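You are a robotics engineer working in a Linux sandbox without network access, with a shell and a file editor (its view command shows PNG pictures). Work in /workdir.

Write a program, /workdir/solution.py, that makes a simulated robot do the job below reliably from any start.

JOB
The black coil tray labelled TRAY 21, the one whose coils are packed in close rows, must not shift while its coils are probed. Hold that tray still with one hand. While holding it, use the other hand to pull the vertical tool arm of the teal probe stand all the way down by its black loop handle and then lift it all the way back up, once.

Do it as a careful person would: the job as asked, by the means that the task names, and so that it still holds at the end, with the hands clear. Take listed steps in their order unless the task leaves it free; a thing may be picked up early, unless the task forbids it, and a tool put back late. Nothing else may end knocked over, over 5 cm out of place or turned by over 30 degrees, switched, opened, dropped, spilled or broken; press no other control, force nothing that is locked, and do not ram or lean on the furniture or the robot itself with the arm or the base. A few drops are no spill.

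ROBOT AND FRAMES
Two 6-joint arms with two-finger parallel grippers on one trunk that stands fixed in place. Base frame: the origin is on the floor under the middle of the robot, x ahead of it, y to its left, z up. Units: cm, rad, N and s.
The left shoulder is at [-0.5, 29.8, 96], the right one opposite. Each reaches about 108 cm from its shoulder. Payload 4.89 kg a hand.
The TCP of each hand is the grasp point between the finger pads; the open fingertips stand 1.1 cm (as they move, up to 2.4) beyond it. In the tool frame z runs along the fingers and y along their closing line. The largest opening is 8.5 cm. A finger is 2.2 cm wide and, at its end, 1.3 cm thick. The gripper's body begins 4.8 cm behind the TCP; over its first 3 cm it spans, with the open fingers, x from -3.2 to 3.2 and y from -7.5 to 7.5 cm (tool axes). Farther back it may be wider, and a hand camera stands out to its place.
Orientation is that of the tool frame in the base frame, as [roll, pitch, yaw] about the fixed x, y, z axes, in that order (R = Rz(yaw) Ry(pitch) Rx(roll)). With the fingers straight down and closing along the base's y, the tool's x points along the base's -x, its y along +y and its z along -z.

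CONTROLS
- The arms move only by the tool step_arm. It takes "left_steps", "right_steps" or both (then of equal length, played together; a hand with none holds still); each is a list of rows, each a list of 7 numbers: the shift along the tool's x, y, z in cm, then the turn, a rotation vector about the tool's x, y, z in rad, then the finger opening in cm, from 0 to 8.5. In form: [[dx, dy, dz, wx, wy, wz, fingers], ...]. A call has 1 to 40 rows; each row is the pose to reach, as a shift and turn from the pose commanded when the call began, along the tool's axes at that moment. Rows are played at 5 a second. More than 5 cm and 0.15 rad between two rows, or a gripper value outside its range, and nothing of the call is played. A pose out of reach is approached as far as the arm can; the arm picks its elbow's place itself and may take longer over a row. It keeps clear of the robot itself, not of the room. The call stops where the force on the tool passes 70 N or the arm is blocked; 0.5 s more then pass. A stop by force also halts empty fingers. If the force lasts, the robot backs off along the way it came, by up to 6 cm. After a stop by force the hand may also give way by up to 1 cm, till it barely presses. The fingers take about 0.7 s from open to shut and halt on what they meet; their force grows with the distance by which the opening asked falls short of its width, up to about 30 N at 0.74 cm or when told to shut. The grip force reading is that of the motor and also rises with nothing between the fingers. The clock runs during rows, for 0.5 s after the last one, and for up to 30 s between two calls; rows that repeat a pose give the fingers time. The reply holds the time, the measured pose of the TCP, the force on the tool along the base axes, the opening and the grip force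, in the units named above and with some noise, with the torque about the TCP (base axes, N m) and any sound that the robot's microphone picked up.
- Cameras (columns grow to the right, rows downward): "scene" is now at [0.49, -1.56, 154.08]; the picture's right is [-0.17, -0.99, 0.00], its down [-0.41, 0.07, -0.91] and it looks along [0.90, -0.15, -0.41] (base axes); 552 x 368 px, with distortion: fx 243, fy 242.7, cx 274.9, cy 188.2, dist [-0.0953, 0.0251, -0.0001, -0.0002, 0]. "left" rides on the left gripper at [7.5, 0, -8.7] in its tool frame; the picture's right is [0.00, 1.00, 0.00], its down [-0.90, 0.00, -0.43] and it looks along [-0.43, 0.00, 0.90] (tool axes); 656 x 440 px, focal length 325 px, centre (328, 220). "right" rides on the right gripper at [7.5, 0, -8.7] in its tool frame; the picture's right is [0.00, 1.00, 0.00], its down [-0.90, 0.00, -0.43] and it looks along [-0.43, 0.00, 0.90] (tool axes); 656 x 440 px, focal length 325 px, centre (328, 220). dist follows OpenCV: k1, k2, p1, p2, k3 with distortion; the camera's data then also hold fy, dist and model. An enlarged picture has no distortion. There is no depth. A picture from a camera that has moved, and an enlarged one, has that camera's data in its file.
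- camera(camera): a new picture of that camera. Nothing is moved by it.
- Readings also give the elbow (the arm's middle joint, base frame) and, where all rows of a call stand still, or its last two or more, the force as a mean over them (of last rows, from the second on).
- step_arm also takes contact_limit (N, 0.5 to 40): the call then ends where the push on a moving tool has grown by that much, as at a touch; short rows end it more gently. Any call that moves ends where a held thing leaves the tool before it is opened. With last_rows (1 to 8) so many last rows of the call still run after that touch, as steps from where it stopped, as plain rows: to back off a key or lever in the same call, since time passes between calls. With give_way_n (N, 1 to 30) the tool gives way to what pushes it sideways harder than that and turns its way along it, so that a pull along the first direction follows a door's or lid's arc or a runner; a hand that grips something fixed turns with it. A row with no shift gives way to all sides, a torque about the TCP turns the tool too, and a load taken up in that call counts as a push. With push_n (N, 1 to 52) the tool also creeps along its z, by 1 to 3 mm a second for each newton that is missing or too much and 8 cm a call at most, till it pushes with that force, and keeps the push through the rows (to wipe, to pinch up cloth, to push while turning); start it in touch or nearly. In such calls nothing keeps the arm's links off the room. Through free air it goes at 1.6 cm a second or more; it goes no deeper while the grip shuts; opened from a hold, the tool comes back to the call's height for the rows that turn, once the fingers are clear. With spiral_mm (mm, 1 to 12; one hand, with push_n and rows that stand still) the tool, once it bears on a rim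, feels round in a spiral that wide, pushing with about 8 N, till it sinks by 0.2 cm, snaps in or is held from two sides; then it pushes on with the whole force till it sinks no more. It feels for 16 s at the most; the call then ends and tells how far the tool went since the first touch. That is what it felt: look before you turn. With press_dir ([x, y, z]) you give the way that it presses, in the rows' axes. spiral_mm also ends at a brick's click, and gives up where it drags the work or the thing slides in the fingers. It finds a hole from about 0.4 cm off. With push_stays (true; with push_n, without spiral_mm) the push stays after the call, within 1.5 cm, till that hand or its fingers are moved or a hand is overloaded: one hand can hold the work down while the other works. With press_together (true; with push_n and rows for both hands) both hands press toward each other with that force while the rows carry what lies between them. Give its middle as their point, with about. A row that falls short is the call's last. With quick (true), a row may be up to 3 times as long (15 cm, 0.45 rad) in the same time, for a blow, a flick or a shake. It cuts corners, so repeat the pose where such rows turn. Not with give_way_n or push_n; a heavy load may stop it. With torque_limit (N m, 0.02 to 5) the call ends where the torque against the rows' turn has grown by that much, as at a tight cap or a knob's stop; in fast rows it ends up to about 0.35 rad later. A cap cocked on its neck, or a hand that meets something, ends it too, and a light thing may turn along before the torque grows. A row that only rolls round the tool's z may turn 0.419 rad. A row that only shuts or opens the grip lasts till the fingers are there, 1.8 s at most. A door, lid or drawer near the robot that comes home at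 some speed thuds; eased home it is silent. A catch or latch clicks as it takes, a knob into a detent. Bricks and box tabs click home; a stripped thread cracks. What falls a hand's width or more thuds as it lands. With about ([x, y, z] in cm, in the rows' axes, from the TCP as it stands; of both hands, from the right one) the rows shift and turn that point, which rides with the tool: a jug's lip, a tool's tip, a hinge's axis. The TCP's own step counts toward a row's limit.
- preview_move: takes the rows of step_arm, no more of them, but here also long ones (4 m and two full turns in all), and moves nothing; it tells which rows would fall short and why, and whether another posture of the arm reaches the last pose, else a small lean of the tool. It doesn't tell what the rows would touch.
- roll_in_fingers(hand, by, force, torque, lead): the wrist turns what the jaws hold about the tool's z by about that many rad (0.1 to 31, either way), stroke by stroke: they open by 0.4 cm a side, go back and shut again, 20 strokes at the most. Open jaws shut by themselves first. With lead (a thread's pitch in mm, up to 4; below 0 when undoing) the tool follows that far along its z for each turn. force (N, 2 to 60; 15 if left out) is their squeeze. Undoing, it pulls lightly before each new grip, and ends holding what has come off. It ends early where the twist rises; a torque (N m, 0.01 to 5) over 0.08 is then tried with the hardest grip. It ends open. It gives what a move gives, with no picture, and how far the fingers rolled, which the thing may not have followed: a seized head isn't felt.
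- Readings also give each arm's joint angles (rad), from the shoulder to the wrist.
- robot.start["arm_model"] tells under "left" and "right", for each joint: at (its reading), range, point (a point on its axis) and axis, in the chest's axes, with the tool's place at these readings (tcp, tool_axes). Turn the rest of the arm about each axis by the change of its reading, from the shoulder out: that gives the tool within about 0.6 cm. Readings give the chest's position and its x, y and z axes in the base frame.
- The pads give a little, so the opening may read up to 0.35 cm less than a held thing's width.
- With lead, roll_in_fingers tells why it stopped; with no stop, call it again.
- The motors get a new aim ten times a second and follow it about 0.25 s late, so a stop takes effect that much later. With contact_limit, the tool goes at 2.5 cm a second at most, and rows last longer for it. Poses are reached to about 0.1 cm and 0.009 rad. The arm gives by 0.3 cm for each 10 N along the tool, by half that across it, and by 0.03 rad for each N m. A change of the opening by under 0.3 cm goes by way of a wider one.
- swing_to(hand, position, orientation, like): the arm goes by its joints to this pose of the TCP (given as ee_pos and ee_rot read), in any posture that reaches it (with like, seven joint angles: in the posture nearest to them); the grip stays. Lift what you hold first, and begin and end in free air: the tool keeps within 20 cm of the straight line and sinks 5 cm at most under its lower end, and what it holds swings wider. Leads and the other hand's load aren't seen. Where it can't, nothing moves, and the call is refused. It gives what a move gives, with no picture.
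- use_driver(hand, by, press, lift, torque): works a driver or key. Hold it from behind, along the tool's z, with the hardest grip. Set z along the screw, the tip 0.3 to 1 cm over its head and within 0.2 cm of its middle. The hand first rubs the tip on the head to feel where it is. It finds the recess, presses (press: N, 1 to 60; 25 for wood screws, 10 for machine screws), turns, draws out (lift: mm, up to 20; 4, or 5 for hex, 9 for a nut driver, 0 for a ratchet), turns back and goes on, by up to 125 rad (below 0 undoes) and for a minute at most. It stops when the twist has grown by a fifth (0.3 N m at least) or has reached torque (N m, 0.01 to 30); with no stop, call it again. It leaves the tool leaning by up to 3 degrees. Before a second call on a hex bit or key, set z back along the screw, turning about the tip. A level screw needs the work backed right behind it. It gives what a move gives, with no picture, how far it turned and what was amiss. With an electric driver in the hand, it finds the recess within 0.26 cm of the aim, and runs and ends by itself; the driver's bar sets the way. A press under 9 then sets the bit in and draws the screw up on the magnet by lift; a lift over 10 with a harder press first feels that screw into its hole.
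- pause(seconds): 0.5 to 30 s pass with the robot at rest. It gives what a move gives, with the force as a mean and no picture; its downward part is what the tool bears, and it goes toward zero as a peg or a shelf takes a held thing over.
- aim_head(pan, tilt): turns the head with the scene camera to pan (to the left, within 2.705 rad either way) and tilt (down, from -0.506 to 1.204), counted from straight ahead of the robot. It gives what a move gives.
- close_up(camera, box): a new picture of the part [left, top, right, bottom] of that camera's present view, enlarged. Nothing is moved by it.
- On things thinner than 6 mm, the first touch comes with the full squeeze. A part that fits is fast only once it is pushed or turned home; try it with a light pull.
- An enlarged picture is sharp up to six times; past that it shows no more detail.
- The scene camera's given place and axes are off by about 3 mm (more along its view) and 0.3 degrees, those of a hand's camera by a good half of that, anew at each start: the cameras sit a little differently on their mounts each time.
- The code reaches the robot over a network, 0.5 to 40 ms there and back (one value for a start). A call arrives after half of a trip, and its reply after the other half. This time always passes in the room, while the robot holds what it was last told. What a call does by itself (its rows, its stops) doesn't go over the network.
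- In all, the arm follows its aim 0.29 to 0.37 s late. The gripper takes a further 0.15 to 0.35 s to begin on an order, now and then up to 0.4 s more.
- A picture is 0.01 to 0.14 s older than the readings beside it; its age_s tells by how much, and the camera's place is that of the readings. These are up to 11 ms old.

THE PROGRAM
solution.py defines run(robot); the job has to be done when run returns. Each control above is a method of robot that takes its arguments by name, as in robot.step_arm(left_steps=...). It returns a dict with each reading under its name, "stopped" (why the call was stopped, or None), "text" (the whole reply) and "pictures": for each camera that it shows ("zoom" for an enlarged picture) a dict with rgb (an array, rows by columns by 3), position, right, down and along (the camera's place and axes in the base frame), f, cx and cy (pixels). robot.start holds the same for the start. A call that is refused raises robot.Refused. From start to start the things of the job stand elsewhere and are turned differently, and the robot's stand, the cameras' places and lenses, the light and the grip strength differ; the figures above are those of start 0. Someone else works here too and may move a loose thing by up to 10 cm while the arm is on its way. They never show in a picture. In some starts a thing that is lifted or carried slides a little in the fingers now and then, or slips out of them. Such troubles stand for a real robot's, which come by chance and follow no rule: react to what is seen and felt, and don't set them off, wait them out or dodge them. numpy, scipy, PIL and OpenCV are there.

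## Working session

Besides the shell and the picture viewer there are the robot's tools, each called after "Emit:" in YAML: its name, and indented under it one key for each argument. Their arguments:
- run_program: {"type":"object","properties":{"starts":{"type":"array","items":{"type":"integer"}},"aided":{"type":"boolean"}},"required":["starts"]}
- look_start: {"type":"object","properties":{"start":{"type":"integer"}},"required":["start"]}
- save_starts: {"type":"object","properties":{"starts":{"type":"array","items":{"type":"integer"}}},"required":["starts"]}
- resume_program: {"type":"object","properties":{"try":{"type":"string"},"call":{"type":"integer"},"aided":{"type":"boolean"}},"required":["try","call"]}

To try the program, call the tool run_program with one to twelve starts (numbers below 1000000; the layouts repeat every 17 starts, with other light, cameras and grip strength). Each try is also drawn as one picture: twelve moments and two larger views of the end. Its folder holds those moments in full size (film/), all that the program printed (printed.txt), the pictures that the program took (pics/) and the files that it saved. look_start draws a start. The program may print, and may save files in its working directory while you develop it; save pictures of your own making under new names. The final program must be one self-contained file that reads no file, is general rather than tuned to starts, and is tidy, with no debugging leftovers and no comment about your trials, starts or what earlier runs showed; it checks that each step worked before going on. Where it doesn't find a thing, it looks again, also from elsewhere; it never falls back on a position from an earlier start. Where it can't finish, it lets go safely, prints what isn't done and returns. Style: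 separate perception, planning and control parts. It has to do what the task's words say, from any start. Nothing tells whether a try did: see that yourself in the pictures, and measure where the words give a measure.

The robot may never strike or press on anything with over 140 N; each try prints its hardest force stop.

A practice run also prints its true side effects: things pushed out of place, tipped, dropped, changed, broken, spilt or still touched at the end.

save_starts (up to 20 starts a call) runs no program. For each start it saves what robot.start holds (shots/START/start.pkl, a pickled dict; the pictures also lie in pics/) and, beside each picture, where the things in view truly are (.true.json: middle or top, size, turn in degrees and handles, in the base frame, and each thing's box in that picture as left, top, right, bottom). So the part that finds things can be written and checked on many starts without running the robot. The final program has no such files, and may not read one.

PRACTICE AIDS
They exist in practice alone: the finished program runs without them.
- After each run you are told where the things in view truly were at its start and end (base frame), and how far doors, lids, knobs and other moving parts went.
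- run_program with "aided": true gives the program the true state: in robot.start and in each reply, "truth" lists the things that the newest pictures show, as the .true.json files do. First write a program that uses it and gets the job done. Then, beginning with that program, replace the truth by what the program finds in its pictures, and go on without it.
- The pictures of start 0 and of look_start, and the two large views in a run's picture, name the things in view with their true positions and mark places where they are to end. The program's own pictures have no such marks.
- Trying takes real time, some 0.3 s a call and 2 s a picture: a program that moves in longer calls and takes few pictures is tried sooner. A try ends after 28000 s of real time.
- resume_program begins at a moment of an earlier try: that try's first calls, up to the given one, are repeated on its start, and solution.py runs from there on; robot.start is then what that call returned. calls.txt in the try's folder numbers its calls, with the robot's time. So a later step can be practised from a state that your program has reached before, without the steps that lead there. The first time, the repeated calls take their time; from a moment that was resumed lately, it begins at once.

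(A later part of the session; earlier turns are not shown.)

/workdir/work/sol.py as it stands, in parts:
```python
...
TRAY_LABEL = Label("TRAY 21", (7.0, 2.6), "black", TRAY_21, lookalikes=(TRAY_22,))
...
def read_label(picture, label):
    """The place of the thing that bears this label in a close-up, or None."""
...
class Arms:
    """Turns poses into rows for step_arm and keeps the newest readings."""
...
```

Emit:
run_program:
  starts: [1700,2381,3402,4083,5104,6125,7146,8167,9188]

```text
start 1700: the program ran to its end; ended at 92 s after 44 calls; force stops 0; side effects: none; picture: runs/015_start1700/film.png
truly, at the start (base frame, cm): test tray middle [87.3, -4.6, 86.0], turned -90.0 degrees; vertical tool arm middle [92.8, -2.9, 119.8], slid to 0.0 (shut 0.0, open 11.4)
truly, at the end (base frame, cm): test tray middle [87.3, -4.6, 86.0], turned -90.0 degrees; vertical tool arm middle [92.8, -2.9, 119.8], slid to 0.0 (shut 0.0, open 11.4)
truly, parts that move: vertical tool arm slides from 0 (shut) to 114 (open) mm: 0 at the start, 0 to 114 on the way, 0 at the end; tester clear button slides from 0 (shut) to 4 (open) mm: -0 at the start, -0 to -0 on the way, -0 at the end; tester power switch turns from 0 (shut) to 90 (open) degrees: 90 at the start, 90 to 90 on the way, 90 at the end; first test probe slides from 0 (shut) to 6 (open) mm: -0 at the start, -0 to -0 on the way, -0 at the end; second test probe slides from 0 (shut) to 6 (open) mm: -0 at the start, -0 to -0 on the way, -0 at the end; sixth test probe slides from 0 (shut) to 6 (open) mm: -0 at the start, -0 to -0 on the way, -0 at the end; fifth test probe slides from 0 (shut) to 6 (open) mm: -0 at the start, -0 to -0 on the way, -0 at the end; seventh test probe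 slides from 0 (shut) to 6 (open) mm: -0 at the start, -0 to -0 on the way, -0 at the end
Done: the probe arm went 11.4 cm down and back up while TRAY 21 was held still.

start 2381: the program ran to its end; ended at 90 s after 44 calls; force stops 0; side effects: none; picture: runs/015_start2381/film.png
truly, at the start (base frame, cm): test tray middle [88.2, -10.3, 86.0], turned -87.0 degrees; vertical tool arm middle [92.8, -7.9, 119.8], slid to 0.0 (shut 0.0, open 11.4)
truly, at the end (base frame, cm): test tray middle [88.2, -10.3, 86.0], turned -87.0 degrees; vertical tool arm middle [92.8, -7.9, 119.8], slid to 0.0 (shut 0.0, open 11.4)
truly, parts that move: vertical tool arm slides from 0 (shut) to 114 (open) mm: 0 at the start, 0 to 114 on the way, 0 at the end; tester clear button slides from 0 (shut) to 4 (open) mm: -0 at the start, -0 to -0 on the way, -0 at the end; second test probe slides from 0 (shut) to 6 (open) mm: -0 at the start, -0 to -0 on the way, -0 at the end; first test probe slides from 0 (shut) to 6 (open) mm: -0 at the start, -0 to -0 on the way, -0 at the end; sixth test probe slides from 0 (shut) to 6 (open) mm: -0 at the start, -0 to -0 on the way, -0 at the end; third test probe slides from 0 (shut) to 6 (open) mm: -0 at the start, -0 to -0 on the way, -0 at the end; fifth test probe slides from 0 (shut) to 6 (open) mm: -0 at the start, -0 to -0 on the way, -0 at the end; seventh test probe slides from 0 (shut) to 6 (open) mm: -0 at the start, -0 to -0 on the way, -0 at the end
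Done: the probe arm went 11.4 cm down and back up while TRAY 21 was held still.

start 3402: the program ran to its end; ended at 88 s after 43 calls; force stops 0; side effects: none; picture: runs/015_start3402/film.png
truly, at the start (base frame, cm): test tray middle [68.5, -9.5, 86.0], turned -93.0 degrees; vertical tool arm middle [82.8, -7.9, 119.8], slid to 0.0 (shut 0.0, open 11.4); coil part middle [62.6, 3.3, 94.1], turned -93.0 degrees; coil part middle [62.2, -2.9, 94.1], turned -93.0 degrees
truly, at the end (base frame, cm): test tray middle [68.5, -9.5, 86.0], turned -93.0 degrees; vertical tool arm middle [82.8, -7.9, 119.8], slid to 0.0 (shut 0.0, open 11.4); coil part middle [61.2, -21.1, 94.1], turned -93.0 degrees; coil part middle [65.6, -21.4, 94.1], turned -93.0 degrees; coil part middle [66.0, -15.3, 94.1], turned -93.0 degrees; coil part middle [70.1, -21.6, 94.1], turned -93.0 degrees; tenth test probe middle [83.4, -21.0, 108.0], slid to -0.0 (shut 0.0, open 0.6); coil part middle [61.9, -9.0, 94.1], turned -93.0 degrees; ninth test probe middle [83.4, -19.0, 108.0], slid to -0.0 (shut 0.0, open 0.6); coil part middle [62.6, 3.3, 94.1], turned -93.0 degrees; coil part middle [70.4, -15.5, 94.1], turned -93.0 degrees; eighth test probe middle [83.4, -14.9, 108.0], slid to -0.0 (shut 0.0, open 0.6); coil part middle [66.4, -9.2, 94.1], turned -94.0 degrees; seventh test probe middle [83.4, -12.9, 108.0], slid to -0.0 (shut 0.0, open 0.6); coil part middle [67.0, 3.0, 94.1], turned -93.0 degrees; coil part middle [74.8, -33.8, 94.1], turned -90.0 degrees
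truly, parts that move: vertical tool arm slides from 0 (shut) to 114 (open) mm: 0 at the start, 0 to 114 on the way, 0 at the end; sixth test probe slides from 0 (shut) to 6 (open) mm: -0 at the start, -0 to -0 on the way, -0 at the end; seventh test probe slides from 0 (shut) to 6 (open) mm: -0 at the start, -0 to -0 on the way, -0 at the end; fifth test probe slides from 0 (shut) to 6 (open) mm: -0 at the start, -0 to -0 on the way, -0 at the end; eighth test probe slides from 0 (shut) to 6 (open) mm: -0 at the start, -0 to -0 on the way, -0 at the end; fourth test probe slides from 0 (shut) to 6 (open) mm: -0 at the start, -0 to -0 on the way, -0 at the end; third test probe slides from 0 (shut) to 6 (open) mm: -0 at the start, -0 to -0 on the way, -0 at the end; second test probe slides from 0 (shut) to 6 (open) mm: -0 at the start, -0 to -0 on the way, -0 at the end
Done: the probe arm went 11.4 cm down and back up while TRAY 21 was held still.

start 4083: the program ran to its end; ended at 88 s after 43 calls; force stops 0; side effects: none; picture: runs/015_start4083/film.png
truly, at the start (base frame, cm): test tray middle [93.4, -15.1, 86.0], turned -86.0 degrees; vertical tool arm middle [87.8, -12.9, 119.8], slid to 0.0 (shut 0.0, open 11.4)
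truly, at the end (base frame, cm): test tray middle [93.5, -15.2, 86.0], turned -86.0 degrees; vertical tool arm middle [87.8, -12.9, 119.8], slid to 0.0 (shut 0.0, open 11.4); tenth test probe middle [88.4, -26.0, 108.0], slid to -0.0 (shut 0.0, open 0.6); ninth test probe middle [88.4, -24.0, 108.0], slid to -0.0 (shut 0.0, open 0.6)
truly, parts that move: vertical tool arm slides from 0 (shut) to 114 (open) mm: 0 at the start, 0 to 114 on the way, 0 at the end; tester clear button slides from 0 (shut) to 4 (open) mm: -0 at the start, -0 to -0 on the way, -0 at the end; tester power switch turns from 0 (shut) to 90 (open) degrees: 90 at the start, 90 to 90 on the way, 90 at the end; second test probe slides from 0 (shut) to 6 (open) mm: -0 at the start, -0 to -0 on the way, -0 at the end; first test probe slides from 0 (shut) to 6 (open) mm: -0 at the start, -0 to -0 on the way, -0 at the end; fourth test probe slides from 0 (shut) to 6 (open) mm: -0 at the start, -0 to -0 on the way, -0 at the end; seventh test probe slides from 0 (shut) to 6 (open) mm: -0 at the start, -0 to -0 on the way, -0 at the end; eighth test probe slides from 0 (shut) to 6 (open) mm: -0 at the start, -0 to -0 on the way, -0 at the end
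Done: the probe arm went 11.4 cm down and back up while TRAY 21 was held still.

start 5104: the program ran to its end; ended at 92 s after 44 calls; force stops 0; side effects: none; picture: runs/015_start5104/film.png
truly, at the start (base frame, cm): test tray middle [90.0, -9.0, 86.0], turned -90.0 degrees; vertical tool arm middle [82.8, -7.9, 119.8], slid to 0.0 (shut 0.0, open 11.4)
truly, at the end (base frame, cm): test tray middle [90.0, -9.0, 86.0], turned -90.0 degrees; vertical tool arm middle [82.8, -7.9, 119.8], slid to 0.0 (shut 0.0, open 11.4); tenth test probe middle [83.4, -21.0, 108.0], slid to -0.0 (shut 0.0, open 0.6); ninth test probe middle [83.4, -19.1, 108.0], slid to -0.0 (shut 0.0, open 0.6); eighth test probe middle [83.4, -14.9, 108.0], slid to -0.0 (shut 0.0, open 0.6); seventh test probe middle [83.4, -13.0, 108.0], slid to -0.0 (shut 0.0, open 0.6); first test probe middle [83.4, 5.3, 108.0], slid to -0.0 (shut 0.0, open 0.6); coil part middle [74.8, -33.8, 94.1], turned -90.0 degrees; coil part middle [74.7, -40.0, 94.1], turned -91.0 degrees; sixth test probe middle [83.4, -8.8, 108.0], slid to -0.0 (shut 0.0, open 0.6)
truly, parts that move: vertical tool arm slides from 0 (shut) to 114 (open) mm: 0 at the start, 0 to 114 on the way, 0 at the end; tenth test probe slides from 0 (shut) to 6 (open) mm: -0 at the start, -0 to -0 on the way, -0 at the end; ninth test probe slides from 0 (shut) to 6 (open) mm: -0 at the start, -0 to 3.8 on the way, -0 at the end; eighth test probe slides from 0 (shut) to 6 (open) mm: -0 at the start, -0 to -0 on the way, -0 at the end; seventh test probe slides from 0 (shut) to 6 (open) mm: -0 at the start, -0 to -0 on the way, -0 at the end; first test probe slides from 0 (shut) to 6 (open) mm: -0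 at the start, -0 to 3.6 on the way, -0 at the end; second test probe slides from 0 (shut) to 6 (open) mm: -0 at the start, -0 to 3 on the way, -0 at the end; sixth test probe slides from 0 (shut) to 6 (open) mm: -0 at the start, -0 to 3.8 on the way, -0 at the end
Done: the probe arm went 11.4 cm down and back up while TRAY 21 was held still.

start 6125: the program ran to its end; ended at 93 s after 44 calls; force stops 0; side effects: none; picture: runs/015_start6125/film.png
truly, at the start (base frame, cm): test tray middle [95.0, -14.0, 86.0], turned -90.0 degrees; vertical tool arm middle [87.8, -12.9, 119.8], slid to 0.0 (shut 0.0, open 11.4)
truly, at the end (base frame, cm): test tray middle [95.0, -14.0, 86.0], turned -90.0 degrees; vertical tool arm middle [87.8, -12.9, 119.8], slid to 0.0 (shut 0.0, open 11.4); tenth test probe middle [88.4, -26.0, 108.0], slid to -0.0 (shut 0.0, open 0.6); ninth test probe middle [88.4, -24.1, 108.0], slid to -0.0 (shut 0.0, open 0.6)
truly, parts that move: vertical tool arm slides from 0 (shut) to 114 (open) mm: 0 at the start, 0 to 114 on the way, 0 at the end; tester clear button slides from 0 (shut) to 4 (open) mm: -0 at the start, -0 to -0 on the way, -0 at the end; tester power switch turns from 0 (shut) to 90 (open) degrees: 90 at the start, 90 to 90 on the way, 90 at the end; first test probe slides from 0 (shut) to 6 (open) mm: -0 at the start, -0 to 3.6 on the way, -0 at the end; third test probe slides from 0 (shut) to 6 (open) mm: -0 at the start, -0 to 3.8 on the way, -0 at the end; seventh test probe slides from 0 (shut) to 6 (open) mm: -0 at the start, -0 to -0 on the way, -0 at the end; eighth test probe slides from 0 (shut) to 6 (open) mm: -0 at the start, -0 to -0 on the way, -0 at the end; second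 test probe slides from 0 (shut) to 6 (open) mm: -0 at the start, -0 to 3 on the way, -0 at the end
Done: the probe arm went 11.4 cm down and back up while TRAY 21 was held still.

start 7146: the program ran to its end; ended at 91 s after 44 calls; force stops 0; side effects: none; picture: runs/015_start7146/film.png
truly, at the start (base frame, cm): test tray middle [87.0, -14.9, 86.0], turned 88.0 degrees; vertical tool arm middle [87.8, -12.9, 119.8], slid to 0.0 (shut 0.0, open 11.4)
truly, at the end (base frame, cm): test tray middle [87.0, -14.9, 86.0], turned 88.0 degrees; vertical tool arm middle [87.8, -12.9, 119.8], slid to 0.0 (shut 0.0, open 11.4); tenth test probe middle [88.4, -26.0, 108.0], slid to -0.0 (shut 0.0, open 0.6); ninth test probe middle [88.4, -24.0, 108.0], slid to -0.0 (shut 0.0, open 0.6)
truly, parts that move: vertical tool arm slides from 0 (shut) to 114 (open) mm: 0 at the start, 0 to 114 on the way, 0 at the end; tester clear button slides from 0 (shut) to 4 (open) mm: -0 at the start, -0 to -0 on the way, -0 at the end; tester power switch turns from 0 (shut) to 90 (open) degrees: 90 at the start, 90 to 90 on the way, 90 at the end; first test probe slides from 0 (shut) to 6 (open) mm: -0 at the start, -0 to -0 on the way, -0 at the end; second test probe slides from 0 (shut) to 6 (open) mm: -0 at the start, -0 to -0 on the way, -0 at the end; fifth test probe slides from 0 (shut) to 6 (open) mm: -0 at the start, -0 to -0 on the way, -0 at the end; third test probe slides from 0 (shut) to 6 (open) mm: -0 at the start, -0 to -0 on the way, -0 at the end; fourth test probe slides from 0 (shut) to 6 (open) mm: -0 at the start, -0 to -0 on the way, -0 at the end
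Done: the probe arm went 11.4 cm down and back up while TRAY 21 was held still.

start 8167: the program ran to its end; ended at 88 s after 43 calls; force stops 0; side effects: none; picture: runs/015_start8167/film.png
truly, at the start (base frame, cm): test tray middle [90.0, -14.0, 86.0], turned -90.0 degrees; vertical tool arm middle [82.8, -12.9, 119.8], slid to 0.0 (shut 0.0, open 11.4)
truly, at the end (base frame, cm): test tray middle [90.0, -14.0, 86.0], turned -90.0 degrees; vertical tool arm middle [82.8, -12.9, 119.8], slid to 0.0 (shut 0.0, open 11.4); tenth test probe middle [83.4, -26.0, 108.0], slid to -0.0 (shut 0.0, open 0.6); ninth test probe middle [83.4, -24.1, 108.0], slid to -0.0 (shut 0.0, open 0.6); eighth test probe middle [83.4, -19.9, 108.0], slid to -0.0 (shut 0.0, open 0.6); seventh test probe middle [83.4, -18.0, 108.0], slid to -0.0 (shut 0.0, open 0.6); sixth test probe middle [83.4, -13.8, 108.0], slid to -0.0 (shut 0.0, open 0.6); coil part middle [74.8, -38.8, 94.1], turned -90.0 degrees
truly, parts that move: vertical tool arm slides from 0 (shut) to 114 (open) mm: 0 at the start, 0 to 114 on the way, 0 at the end; ninth test probe slides from 0 (shut) to 6 (open) mm: -0 at the start, -0 to 3.8 on the way, -0 at the end; eighth test probe slides from 0 (shut) to 6 (open) mm: -0 at the start, -0 to -0 on the way, -0 at the end; seventh test probe slides from 0 (shut) to 6 (open) mm: -0 at the start, -0 to -0 on the way, -0 at the end; first test probe slides from 0 (shut) to 6 (open) mm: -0 at the start, -0 to 3.6 on the way, -0 at the end; second test probe slides from 0 (shut) to 6 (open) mm: -0 at the start, -0 to 3 on the way, -0 at the end; tester clear button slides from 0 (shut) to 4 (open) mm: -0 at the start, -0 to -0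 on the way, -0 at the end; tester power switch turns from 0 (shut) to 90 (open) degrees: 90 at the start, 90 to 90 on the way, 90 at the end
Done: the probe arm went 11.4 cm down and back up while TRAY 21 was held still.

start 9188: the program ran to its end; ended at 91 s after 43 calls; force stops 0; side effects: none; picture: runs/015_start9188/film.png
truly, at the start (base frame, cm): test tray middle [90.0, -4.0, 86.0], turned -90.0 degrees; vertical tool arm middle [82.8, -2.9, 119.8], slid to 0.0 (shut 0.0, open 11.4)
truly, at the end (base frame, cm): test tray middle [90.0, -4.0, 86.0], turned -90.0 degrees; vertical tool arm middle [82.8, -2.9, 119.8], slid to 0.0 (shut 0.0, open 11.4); first test probe middle [83.4, 10.4, 108.0], slid to -0.0 (shut 0.0, open 0.6); tenth test probe middle [83.4, -16.0, 108.0], slid to -0.0 (shut 0.0, open 0.6); ninth test probe middle [83.4, -14.0, 108.0], slid to -0.0 (shut 0.0, open 0.6); coil part middle [74.8, -28.8, 94.1], turned -90.0 degrees; coil part middle [74.7, -34.9, 94.1], turned -91.0 degrees; third test probe middle [83.4, 4.3, 108.0], slid to -0.0 (shut 0.0, open 0.6); eighth test probe middle [83.4, -9.9, 108.0], slid to -0.0 (shut 0.0, open 0.6); coil part middle [74.6, -41.0, 94.1], turned -91.0 degrees
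truly, parts that move: vertical tool arm slides from 0 (shut) to 114 (open) mm: 0 at the start, 0 to 114 on the way, 0 at the end; first test probe slides from 0 (shut) to 6 (open) mm: -0 at the start, -0 to 3.6 on the way, -0 at the end; second test probe slides from 0 (shut) to 6 (open) mm: -0 at the start, -0 to 3 on the way, -0 at the end; third test probe slides from 0 (shut) to 6 (open) mm: -0 at the start, -0 to 3.8 on the way, -0 at the end; eighth test probe slides from 0 (shut) to 6 (open) mm: -0 at the start, -0 to -0 on the way, -0 at the end; fourth test probe slides from 0 (shut) to 6 (open) mm: -0 at the start, -0 to 3.9 on the way, -0 at the end; fifth test probe slides from 0 (shut) to 6 (open) mm: -0 at the start, -0 to 3.8 on the way, -0 at the end; sixth test probe slides from 0 (shut) to 6 (open) mm: -0 at the start, -0 to 3.8 on the way, -0 at the end
Done: the probe arm went 11.4 cm down and back up while TRAY 21 was held still.
```

Emit:
run_program:
  starts: [10209,11230,12251,13272,14293,15314,16335,17356]

```text
start 10209: the program ran to its end; ended at 91 s after 44 calls; force stops 0; side effects: none; picture: runs/016_start10209/film.png
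truly, at the start (base frame, cm): test tray middle [100.0, -9.0, 86.0], turned -90.0 degrees; vertical tool arm middle [92.8, -7.9, 119.8], slid to 0.0 (shut 0.0, open 11.4)
truly, at the end (base frame, cm): test tray middle [100.0, -9.0, 86.0], turned -90.0 degrees; vertical tool arm middle [92.8, -7.9, 119.8], slid to 0.0 (shut 0.0, open 11.4)
truly, parts that move: vertical tool arm slides from 0 (shut) to 114 (open) mm: 0 at the start, 0 to 114 on the way, 0 at the end; tester clear button slides from 0 (shut) to 4 (open) mm: -0 at the start, -0 to -0 on the way, -0 at the end; tester power switch turns from 0 (shut) to 90 (open) degrees: 90 at the start, 90 to 90 on the way, 90 at the end; third test probe slides from 0 (shut) to 6 (open) mm: -0 at the start, -0 to 3.8 on the way, -0 at the end; sixth test probe slides from 0 (shut) to 6 (open) mm: -0 at the start, -0 to 3.8 on the way, -0 at the end; seventh test probe slides from 0 (shut) to 6 (open) mm: -0 at the start, -0 to -0 on the way, -0 at the end; eighth test probe slides from 0 (shut) to 6 (open) mm: -0 at the start, -0 to -0 on the way, -0 at the end; second test probe slides from 0 (shut) to 6 (open) mm: -0 at the start, -0 to 3 on the way, -0 at the end
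Done: the probe arm went 11.4 cm down and back up while TRAY 21 was held still.

start 11230: the program ran to its end; ended at 90 s after 44 calls; force stops 0; side effects: none; picture: runs/016_start11230/film.png
truly, at the start (base frame, cm): test tray middle [95.0, -9.0, 86.0], turned -90.0 degrees; vertical tool arm middle [87.8, -7.9, 119.8], slid to 0.0 (shut 0.0, open 11.4)
truly, at the end (base frame, cm): test tray middle [95.0, -9.0, 86.0], turned -90.0 degrees; vertical tool arm middle [87.8, -7.9, 119.8], slid to -0.0 (shut 0.0, open 11.4)
truly, parts that move: vertical tool arm slides from 0 (shut) to 114 (open) mm: 0 at the start, 0 to 114 on the way, -0 at the end; tester clear button slides from 0 (shut) to 4 (open) mm: -0 at the start, -0 to -0 on the way, -0 at the end; tester power switch turns from 0 (shut) to 90 (open) degrees: 90 at the start, 90 to 90 on the way, 90 at the end; first test probe slides from 0 (shut) to 6 (open) mm: -0 at the start, -0 to 3.6 on the way, -0 at the end; third test probe slides from 0 (shut) to 6 (open) mm: -0 at the start, -0 to 3.8 on the way, -0 at the end; sixth test probe slides from 0 (shut) to 6 (open) mm: -0 at the start, -0 to 3.8 on the way, -0 at the end; seventh test probe slides from 0 (shut) to 6 (open) mm: -0 at the start, -0 to -0 on the way, -0 at the end; eighth test probe slides from 0 (shut) to 6 (open) mm: -0 at the start, -0 to -0 on the way, -0 at the end
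Done: the probe arm went 11.4 cm down and back up while TRAY 21 was held still.

start 12251: the program ran to its end; ended at 93 s after 45 calls; force stops 0; side effects: none; picture: runs/016_start12251/film.png
truly, at the start (base frame, cm): test tray middle [100.0, -4.0, 86.0], turned -90.0 degrees; vertical tool arm middle [92.8, -2.9, 119.8], slid to 0.0 (shut 0.0, open 11.4)
truly, at the end (base frame, cm): test tray middle [100.0, -4.0, 86.0], turned -90.0 degrees; vertical tool arm middle [92.8, -2.9, 119.8], slid to 0.0 (shut 0.0, open 11.4)
truly, parts that move: vertical tool arm slides from 0 (shut) to 114 (open) mm: 0 at the start, 0 to 114 on the way, 0 at the end; tester clear button slides from 0 (shut) to 4 (open) mm: -0 at the start, -0 to -0 on the way, -0 at the end; tester power switch turns from 0 (shut) to 90 (open) degrees: 90 at the start, 90 to 90 on the way, 90 at the end; first test probe slides from 0 (shut) to 6 (open) mm: -0 at the start, -0 to 3.6 on the way, -0 at the end; third test probe slides from 0 (shut) to 6 (open) mm: -0 at the start, -0 to 3.8 on the way, -0 at the end; sixth test probe slides from 0 (shut) to 6 (open) mm: -0 at the start, -0 to 3.8 on the way, -0 at the end; seventh test probe slides from 0 (shut) to 6 (open) mm: -0 at the start, -0 to -0 on the way, -0 at the end; eighth test probe slides from 0 (shut) to 6 (open) mm: -0 at the start, -0 to -0 on the way, -0 at the end
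Done: the probe arm went 11.4 cm down and back up while TRAY 21 was held still.

start 13272: the program ran to its end; ended at 92 s after 44 calls; force stops 0; side effects: none; picture: runs/016_start13272/film.png
truly, at the start (base frame, cm): test tray middle [100.0, -9.0, 86.0], turned -90.0 degrees; vertical tool arm middle [92.8, -7.9, 119.8], slid to 0.0 (shut 0.0, open 11.4)
truly, at the end (base frame, cm): test tray middle [100.0, -9.0, 86.0], turned -90.0 degrees; vertical tool arm middle [92.8, -7.9, 119.8], slid to 0.0 (shut 0.0, open 11.4)
truly, parts that move: vertical tool arm slides from 0 (shut) to 114 (open) mm: 0 at the start, 0 to 114 on the way, 0 at the end; tester clear button slides from 0 (shut) to 4 (open) mm: -0 at the start, -0 to -0 on the way, -0 at the end; tester power switch turns from 0 (shut) to 90 (open) degrees: 90 at the start, 90 to 90 on the way, 90 at the end; first test probe slides from 0 (shut) to 6 (open) mm: -0 at the start, -0 to 3.6 on the way, -0 at the end; third test probe slides from 0 (shut) to 6 (open) mm: -0 at the start, -0 to 3.8 on the way, -0 at the end; seventh test probe slides from 0 (shut) to 6 (open) mm: -0 at the start, -0 to -0 on the way, -0 at the end; eighth test probe slides from 0 (shut) to 6 (open) mm: -0 at the start, -0 to -0 on the way, -0 at the end; second test probe slides from 0 (shut) to 6 (open) mm: -0 at the start, -0 to 3 on the way, -0 at the end
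Done: the probe arm went 11.4 cm down and back up while TRAY 21 was held still.

start 14293: the program ran to its end; ended at 90 s after 44 calls; force stops 0; side effects: none; picture: runs/016_start14293/film.png
truly, at the start (base frame, cm): test tray middle [95.0, -9.0, 86.0], turned -90.0 degrees; vertical tool arm middle [87.8, -7.9, 119.8], slid to 0.0 (shut 0.0, open 11.4)
truly, at the end (base frame, cm): test tray middle [95.0, -9.0, 86.0], turned -90.0 degrees; vertical tool arm middle [87.8, -7.9, 119.8], slid to 0.0 (shut 0.0, open 11.4)
truly, parts that move: vertical tool arm slides from 0 (shut) to 114 (open) mm: 0 at the start, 0 to 114 on the way, 0 at the end; tester clear button slides from 0 (shut) to 4 (open) mm: -0 at the start, -0 to -0 on the way, -0 at the end; tester power switch turns from 0 (shut) to 90 (open) degrees: 90 at the start, 90 to 90 on the way, 90 at the end; third test probe slides from 0 (shut) to 6 (open) mm: -0 at the start, -0 to 3.8 on the way, -0 at the end; sixth test probe slides from 0 (shut) to 6 (open) mm: -0 at the start, -0 to 3.8 on the way, -0 at the end; seventh test probe slides from 0 (shut) to 6 (open) mm: -0 at the start, -0 to -0 on the way, -0 at the end; eighth test probe slides from 0 (shut) to 6 (open) mm: -0 at the start, -0 to -0 on the way, -0 at the end; second test probe slides from 0 (shut) to 6 (open) mm: -0 at the start, -0 to 3 on the way, -0 at the end
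Done: the probe arm went 11.4 cm down and back up while TRAY 21 was held still.

start 15314: the program ran to its end; ended at 94 s after 45 calls; force stops 0; side effects: none; picture: runs/016_start15314/film.png
truly, at the start (base frame, cm): test tray middle [100.0, -4.0, 86.0], turned -90.0 degrees; vertical tool arm middle [92.8, -2.9, 119.8], slid to 0.0 (shut 0.0, open 11.4)
truly, at the end (base frame, cm): test tray middle [100.0, -4.0, 86.0], turned -90.0 degrees; vertical tool arm middle [92.8, -2.9, 119.8], slid to 0.0 (shut 0.0, open 11.4)
truly, parts that move: vertical tool arm slides from 0 (shut) to 114 (open) mm: 0 at the start, 0 to 114 on the way, 0 at the end; tester clear button slides from 0 (shut) to 4 (open) mm: -0 at the start, -0 to -0 on the way, -0 at the end; tester power switch turns from 0 (shut) to 90 (open) degrees: 90 at the start, 90 to 90 on the way, 90 at the end; first test probe slides from 0 (shut) to 6 (open) mm: -0 at the start, -0 to 3.6 on the way, -0 at the end; third test probe slides from 0 (shut) to 6 (open) mm: -0 at the start, -0 to 3.8 on the way, -0 at the end; sixth test probe slides from 0 (shut) to 6 (open) mm: -0 at the start, -0 to 3.8 on the way, -0 at the end; seventh test probe slides from 0 (shut) to 6 (open) mm: -0 at the start, -0 to -0 on the way, -0 at the end; eighth test probe slides from 0 (shut) to 6 (open) mm: -0 at the start, -0 to -0 on the way, -0 at the end
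Done: the probe arm went 11.4 cm down and back up while TRAY 21 was held still.

start 16335: the program ran to its end; ended at 88 s after 44 calls; force stops 0; side effects: none; picture: runs/016_start16335/film.png
truly, at the start (base frame, cm): test tray middle [95.0, -9.0, 86.0], turned -90.0 degrees; vertical tool arm middle [87.8, -7.9, 119.8], slid to 0.0 (shut 0.0, open 11.4)
truly, at the end (base frame, cm): test tray middle [95.0, -9.0, 86.0], turned -90.0 degrees; vertical tool arm middle [87.8, -7.9, 119.8], slid to -0.0 (shut 0.0, open 11.4)
truly, parts that move: vertical tool arm slides from 0 (shut) to 114 (open) mm: 0 at the start, 0 to 114 on the way, -0 at the end; tester clear button slides from 0 (shut) to 4 (open) mm: -0 at the start, -0 to -0 on the way, -0 at the end; tester power switch turns from 0 (shut) to 90 (open) degrees: 90 at the start, 90 to 90 on the way, 90 at the end; first test probe slides from 0 (shut) to 6 (open) mm: -0 at the start, -0 to 3.6 on the way, -0 at the end; third test probe slides from 0 (shut) to 6 (open) mm: -0 at the start, -0 to 3.8 on the way, -0 at the end; sixth test probe slides from 0 (shut) to 6 (open) mm: -0 at the start, -0 to 3.8 on the way, -0 at the end; seventh test probe slides from 0 (shut) to 6 (open) mm: -0 at the start, -0 to -0 on the way, -0 at the end; eighth test probe slides from 0 (shut) to 6 (open) mm: -0 at the start, -0 to -0 on the way, -0 at the end
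Done: the probe arm went 11.4 cm down and back up while TRAY 21 was held still.

start 17356: the program ran to its end; ended at 92 s after 44 calls; force stops 0; side effects: none; picture: runs/016_start17356/film.png
truly, at the start (base frame, cm): test tray middle [100.0, -4.0, 86.0], turned -90.0 degrees; vertical tool arm middle [92.8, -2.9, 119.8], slid to 0.0 (shut 0.0, open 11.4)
truly, at the end (base frame, cm): test tray middle [100.0, -4.0, 86.0], turned -90.0 degrees; vertical tool arm middle [92.8, -2.9, 119.8], slid to 0.0 (shut 0.0, open 11.4)
truly, parts that move: vertical tool arm slides from 0 (shut) to 114 (open) mm: 0 at the start, 0 to 114 on the way, 0 at the end; tester clear button slides from 0 (shut) to 4 (open) mm: -0 at the start, -0 to -0 on the way, -0 at the end; tester power switch turns from 0 (shut) to 90 (open) degrees: 90 at the start, 90 to 90 on the way, 90 at the end; third test probe slides from 0 (shut) to 6 (open) mm: -0 at the start, -0 to 3.8 on the way, -0 at the end; sixth test probe slides from 0 (shut) to 6 (open) mm: -0 at the start, -0 to 3.8 on the way, -0 at the end; seventh test probe slides from 0 (shut) to 6 (open) mm: -0 at the start, -0 to -0 on the way, -0 at the end; eighth test probe slides from 0 (shut) to 6 (open) mm: -0 at the start, -0 to -0 on the way, -0 at the end; second test probe slides from 0 (shut) to 6 (open) mm: -0 at the start, -0 to 3 on the way, -0 at the end
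Done: the probe arm went 11.4 cm down and back up while TRAY 21 was held still.
```

View /workdir/runs/015_start4083/film.png

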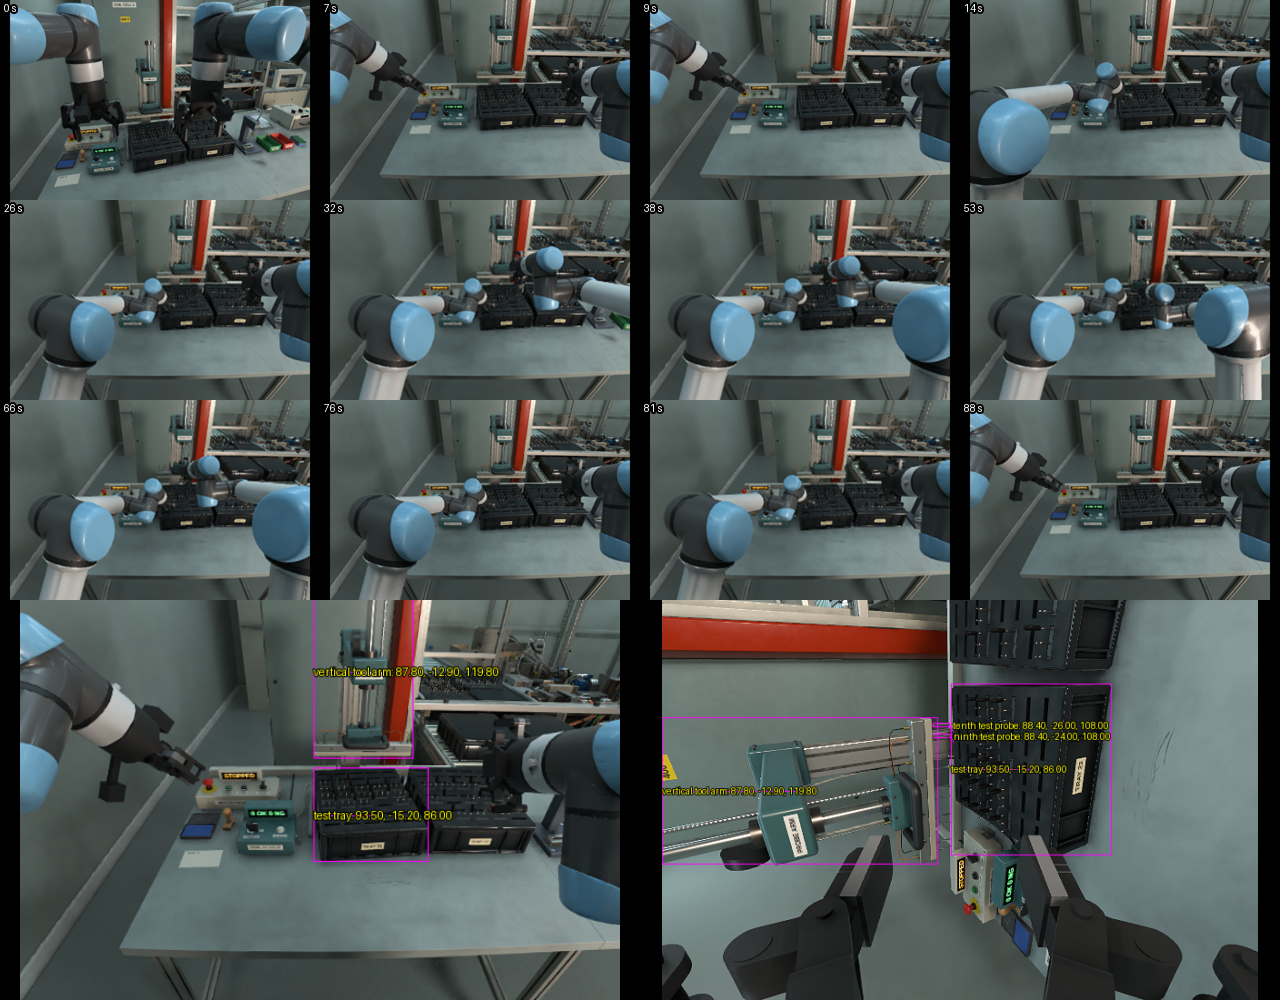

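```bash
cd /workdir && md5sum solution.py work/sol.py && cat > work/log5.py <<'EOF'


_run1 = run
def run(robot):
    def tray(r): return [(t['centre'], t['yaw']) for t in r.get('truth', []) if t['name'] == 'test tray']
    print('start', tray(robot.start))
    play = Arms.play
    last = [None]
    def p(self, offsets, fractions, **o):
        r = play(self, offsets, fractions, **o); s = self.state
        t = tray(robot.camera(camera='scene'))
        if t != last[0]:
            print(s['time_s'], list(offsets), list(o), 'L', s['left_ee_pos'], 'R', s['right_ee_pos'], t)
        last[0] = t
        return r
    Arms.play = p
    _run1(robot)
EOF
cat work/sol.py work/log5.py > solution.py
```

```text
9311699d8065a4b1054bdd4c8c3ecc6e  solution.py
9311699d8065a4b1054bdd4c8c3ecc6e  work/sol.py
```

Emit:
run_program:
  starts: [4083]
  aided: true

```text
start 4083: the program ran to its end; ended at 89 s after 69 calls; force stops 0; side effects: none; picture: runs/017_start4083/film.png
truly, at the start (base frame, cm): test tray middle [93.4, -15.1, 86.0], turned -86.0 degrees; vertical tool arm middle [87.8, -12.9, 119.8], slid to 0.0 (shut 0.0, open 11.4)
truly, at the end (base frame, cm): test tray middle [93.5, -15.2, 86.0], turned -86.0 degrees; vertical tool arm middle [87.8, -12.9, 119.8], slid to 0.0 (shut 0.0, open 11.4); tenth test probe middle [88.4, -26.0, 108.0], slid to -0.0 (shut 0.0, open 0.6); ninth test probe middle [88.4, -24.0, 108.0], slid to -0.0 (shut 0.0, open 0.6)
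truly, parts that move: vertical tool arm slides from 0 (shut) to 114 (open) mm: 0 at the start, 0 to 114 on the way, 0 at the end; tester clear button slides from 0 (shut) to 4 (open) mm: -0 at the start, -0 to -0 on the way, -0 at the end; tester power switch turns from 0 (shut) to 90 (open) degrees: 90 at the start, 90 to 90 on the way, 90 at the end; second test probe slides from 0 (shut) to 6 (open) mm: -0 at the start, -0 to -0 on the way, -0 at the end; first test probe slides from 0 (shut) to 6 (open) mm: -0 at the start, -0 to -0 on the way, -0 at the end; fourth test probe slides from 0 (shut) to 6 (open) mm: -0 at the start, -0 to -0 on the way, -0 at the end; seventh test probe slides from 0 (shut) to 6 (open) mm: -0 at the start, -0 to -0 on the way, -0 at the end; eighth test probe slides from 0 (shut) to 6 (open) mm: -0 at the start, -0 to -0 on the way, -0 at the end
start [([93.4, -15.1, 86.0], -86.0)]
5.7 ['left', 'right'] [] L [48.09, 23.01, 126.04] R [48.04, -29.02, 127.01] [([93.4, -15.1, 86.0], -86.0)]
38.3 ['right'] ['contact_limit'] L [78.58, -3.6, 94.59] R [80.55, -12.68, 116.11] [([93.4, -15.2, 86.0], -86.0)]
45.8 ['right'] ['contact_limit'] L [78.58, -3.6, 94.59] R [80.55, -12.67, 106.71] [([93.5, -15.2, 86.0], -86.0)]
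Done: the probe arm went 11.4 cm down and back up while TRAY 21 was held still.
```

```bash
cd /workdir && cp work/sol.py solution.py && md5sum solution.py && cat > work/t5.py <<'EOF'
import sys,glob,json
sys.path.insert(0,'work')
from sol import *
from PIL import Image
np.set_printoptions(precision=2,suppress=True)
def load(p):
    j=json.load(open(p[:-4]+'.json')); j={k:(np.array(v) if isinstance(v,list) else v) for k,v in j.items()}; j['rgb']=np.array(Image.open(p).convert('RGB')); return j
for d in sorted(glob.glob('runs/01[56]_start*')):
    ps=[r for p in sorted(glob.glob(d+'/pics/*zoom.png')) for r in [read_label(load(p),TRAY_LABEL)] if r is not None]
    print(d,len(ps),'label shift, before touch -> after stroke, mm',10*(ps[-1].origin-ps[1].origin),'deg',round(np.degrees(ps[-1].yaw-ps[1].yaw),2))
EOF
python3 work/t5.py
```

```text
9311699d8065a4b1054bdd4c8c3ecc6e  solution.py
runs/015_start1700 4 label shift, before touch -> after stroke, mm [-0.02 -0.09  0.2 ] deg -0.13
runs/015_start2381 4 label shift, before touch -> after stroke, mm [ 0.14 -0.06  0.01] deg 0.0
runs/015_start3402 4 label shift, before touch -> after stroke, mm [ 0.4  -0.08 -0.  ] deg -0.03
runs/015_start4083 4 label shift, before touch -> after stroke, mm [0.02 0.03 0.05] deg -0.0
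runs/015_start5104 4 label shift, before touch -> after stroke, mm [ 0.95 -0.1  -0.45] deg -0.24
runs/015_start6125 4 label shift, before touch -> after stroke, mm [ 0.1   0.03 -0.03] deg 0.07
runs/015_start7146 4 label shift, before touch -> after stroke, mm [ 0.14 -0.08 -0.05] deg -0.05
runs/015_start8167 4 label shift, before touch -> after stroke, mm [ 0.35 -0.04 -0.11] deg -0.01
runs/015_start9188 4 label shift, before touch -> after stroke, mm [-0.17  0.12  0.28] deg -0.21
runs/016_start10209 4 label shift, before touch -> after stroke, mm [ 0.44 -0.06 -0.22] deg -0.29
runs/016_start11230 4 label shift, before touch -> after stroke, mm [-0.04  0.02  0.13] deg 0.04
runs/016_start12251 4 label shift, before touch -> after stroke, mm [ 0.45 -0.08 -0.22] deg -0.1
runs/016_start13272 4 label shift, before touch -> after stroke, mm [ 0.05 -0.03 -0.1 ] deg 0.16
runs/016_start14293 4 label shift, before touch -> after stroke, mm [ 0.48 -0.06 -0.28] deg -0.13
runs/016_start15314 4 label shift, before touch -> after stroke, mm [ 0.09 -0.03  0.07] deg 0.05
runs/016_start16335 4 label shift, before touch -> after stroke, mm [ 0.11 -0.03  0.01] deg -0.01
runs/016_start17356 4 label shift, before touch -> after stroke, mm [-0.17  0.03  0.41] deg -0.02
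```

Emit:
run_program:
  starts: [424242,777001,905113]

```text
start 424242: the program ran to its end; ended at 90 s after 43 calls; force stops 0; side effects: none; picture: runs/018_start424242/film.png
truly, at the start (base frame, cm): test tray middle [90.0, -14.0, 86.0], turned -90.0 degrees; vertical tool arm middle [82.8, -12.9, 119.8], slid to 0.0 (shut 0.0, open 11.4)
truly, at the end (base frame, cm): test tray middle [90.0, -14.0, 86.0], turned -90.0 degrees; vertical tool arm middle [82.8, -12.9, 119.8], slid to 0.0 (shut 0.0, open 11.4); tenth test probe middle [83.4, -26.0, 108.0], slid to -0.0 (shut 0.0, open 0.6); ninth test probe middle [83.4, -24.1, 108.0], slid to -0.0 (shut 0.0, open 0.6); eighth test probe middle [83.4, -19.9, 108.0], slid to -0.0 (shut 0.0, open 0.6); seventh test probe middle [83.4, -18.0, 108.0], slid to -0.0 (shut 0.0, open 0.6); sixth test probe middle [83.4, -13.8, 108.0], slid to -0.0 (shut 0.0, open 0.6); coil part middle [74.8, -38.8, 94.1], turned -90.0 degrees
truly, parts that move: vertical tool arm slides from 0 (shut) to 114 (open) mm: 0 at the start, 0 to 114 on the way, 0 at the end; tenth test probe slides from 0 (shut) to 6 (open) mm: -0 at the start, -0 to -0 on the way, -0 at the end; ninth test probe slides from 0 (shut) to 6 (open) mm: -0 at the start, -0 to 3.8 on the way, -0 at the end; eighth test probe slides from 0 (shut) to 6 (open) mm: -0 at the start, -0 to -0 on the way, -0 at the end; seventh test probe slides from 0 (shut) to 6 (open) mm: -0 at the start, -0 to -0 on the way, -0 at the end; sixth test probe slides from 0 (shut) to 6 (open) mm: -0 at the start, -0 to 3.8 on the way, -0 at the end; fifth test probe slides from 0 (shut) to 6 (open) mm: -0 at the start, -0 to 3.8 on the way,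 -0 at the end; first test probe slides from 0 (shut) to 6 (open) mm: -0 at the start, -0 to 3.6 on the way, -0 at the end
Done: the probe arm went 11.4 cm down and back up while TRAY 21 was held still.

start 777001: the program ran to its end; ended at 94 s after 44 calls; force stops 0; side effects: none; picture: runs/018_start777001/film.png
truly, at the start (base frame, cm): test tray middle [100.0, -4.0, 86.0], turned -90.0 degrees; vertical tool arm middle [92.8, -2.9, 119.8], slid to 0.0 (shut 0.0, open 11.4)
truly, at the end (base frame, cm): test tray middle [100.0, -4.0, 86.0], turned -90.0 degrees; vertical tool arm middle [92.8, -2.9, 119.8], slid to 0.0 (shut 0.0, open 11.4)
truly, parts that move: vertical tool arm slides from 0 (shut) to 114 (open) mm: 0 at the start, 0 to 114 on the way, 0 at the end; tester clear button slides from 0 (shut) to 4 (open) mm: -0 at the start, -0 to -0 on the way, -0 at the end; tester power switch turns from 0 (shut) to 90 (open) degrees: 90 at the start, 90 to 90 on the way, 90 at the end; first test probe slides from 0 (shut) to 6 (open) mm: -0 at the start, -0 to 3.6 on the way, -0 at the end; third test probe slides from 0 (shut) to 6 (open) mm: -0 at the start, -0 to 3.8 on the way, -0 at the end; seventh test probe slides from 0 (shut) to 6 (open) mm: -0 at the start, -0 to -0 on the way, -0 at the end; eighth test probe slides from 0 (shut) to 6 (open) mm: -0 at the start, -0 to -0 on the way, -0 at the end; second test probe slides from 0 (shut) to 6 (open) mm: -0 at the start, -0 to 3 on the way, -0 at the end
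Done: the probe arm went 11.4 cm down and back up while TRAY 21 was held still.

start 905113: the program ran to its end; ended at 91 s after 44 calls; force stops 0; side effects: none; picture: runs/018_start905113/film.png
truly, at the start (base frame, cm): test tray middle [100.0, -4.0, 86.0], turned -90.0 degrees; vertical tool arm middle [92.8, -2.9, 119.8], slid to 0.0 (shut 0.0, open 11.4)
truly, at the end (base frame, cm): test tray middle [100.0, -4.0, 86.0], turned -90.0 degrees; vertical tool arm middle [92.8, -2.9, 119.8], slid to 0.0 (shut 0.0, open 11.4)
truly, parts that move: vertical tool arm slides from 0 (shut) to 114 (open) mm: 0 at the start, 0 to 114 on the way, 0 at the end; tester clear button slides from 0 (shut) to 4 (open) mm: -0 at the start, -0 to -0 on the way, -0 at the end; tester power switch turns from 0 (shut) to 90 (open) degrees: 90 at the start, 90 to 90 on the way, 90 at the end; first test probe slides from 0 (shut) to 6 (open) mm: -0 at the start, -0 to 3.6 on the way, -0 at the end; third test probe slides from 0 (shut) to 6 (open) mm: -0 at the start, -0 to 3.8 on the way, -0 at the end; sixth test probe slides from 0 (shut) to 6 (open) mm: -0 at the start, -0 to 3.8 on the way, -0 at the end; seventh test probe slides from 0 (shut) to 6 (open) mm: -0 at the start, -0 to -0 on the way, -0 at the end; eighth test probe slides from 0 (shut) to 6 (open) mm: -0 at the start, -0 to -0 on the way, -0 at the end
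Done: the probe arm went 11.4 cm down and back up while TRAY 21 was held still.
```

View /workdir/runs/018_start424242/film.png

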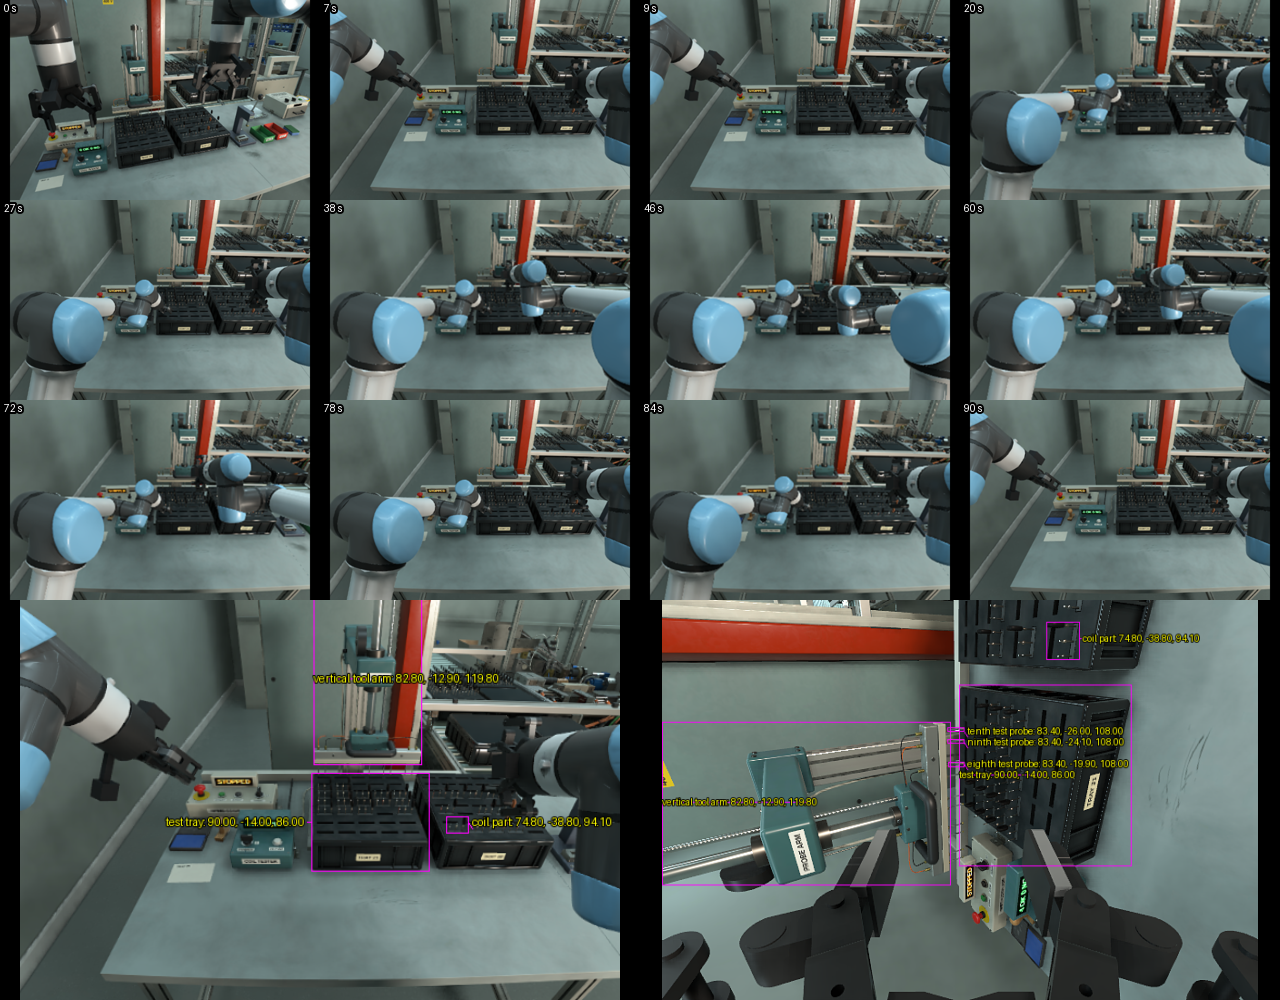

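```bash
cd /workdir && cmp solution.py runs/018_start905113/solution.py && echo same; grep -n "#" solution.py | grep -v '"[.+#]*"' 
```

```text
same
23:# ------------------------------------------------------------------ shapes of the things
46:    lettering: tuple        # the ink over the middle 90 % of the width and 50 % of the height
47:    lookalikes: tuple = ()  # letterings that it must not be taken for
93:TRAY_TOP = 7.0                                  # above the tray's label
94:SLOT_ROWS = (3.2, 7.6)                          # the two rows nearest the label
97:HOLD_SPOT = (5.4, 12.0, TRAY_TOP)               # flat strip between those rows, at the left
99:HANDLE_AT_TOP = np.array([-3.85, 0.1, -17.4])   # middle of the loop's bar, from the stand's label
103:FINGERTIP_EDGE = np.array([1.1, 0.0, 2.4])      # leading edge of the shut fingers, in tool axes
106:# ------------------------------------------------------------------ perception
376:# ------------------------------------------------------------------ planning
428:# ------------------------------------------------------------------ control
501:    HOVER = 10.0            # back from the tray along the fingers, which clears the coils
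502:    STAND_VIEW = 26.0       # back from the handle along the fingers, with the stand's label in view
505:    MOVED = 1.0             # two sightings of the tray farther apart than this mean that it has moved
513:        self.handle = None          # where the middle of the loop's bar was last seen or felt
514:        self.tray = None            # where the tray was seen when the hand took hold
553:    # The left hand
609:    # The right hand
693:    # The end
```

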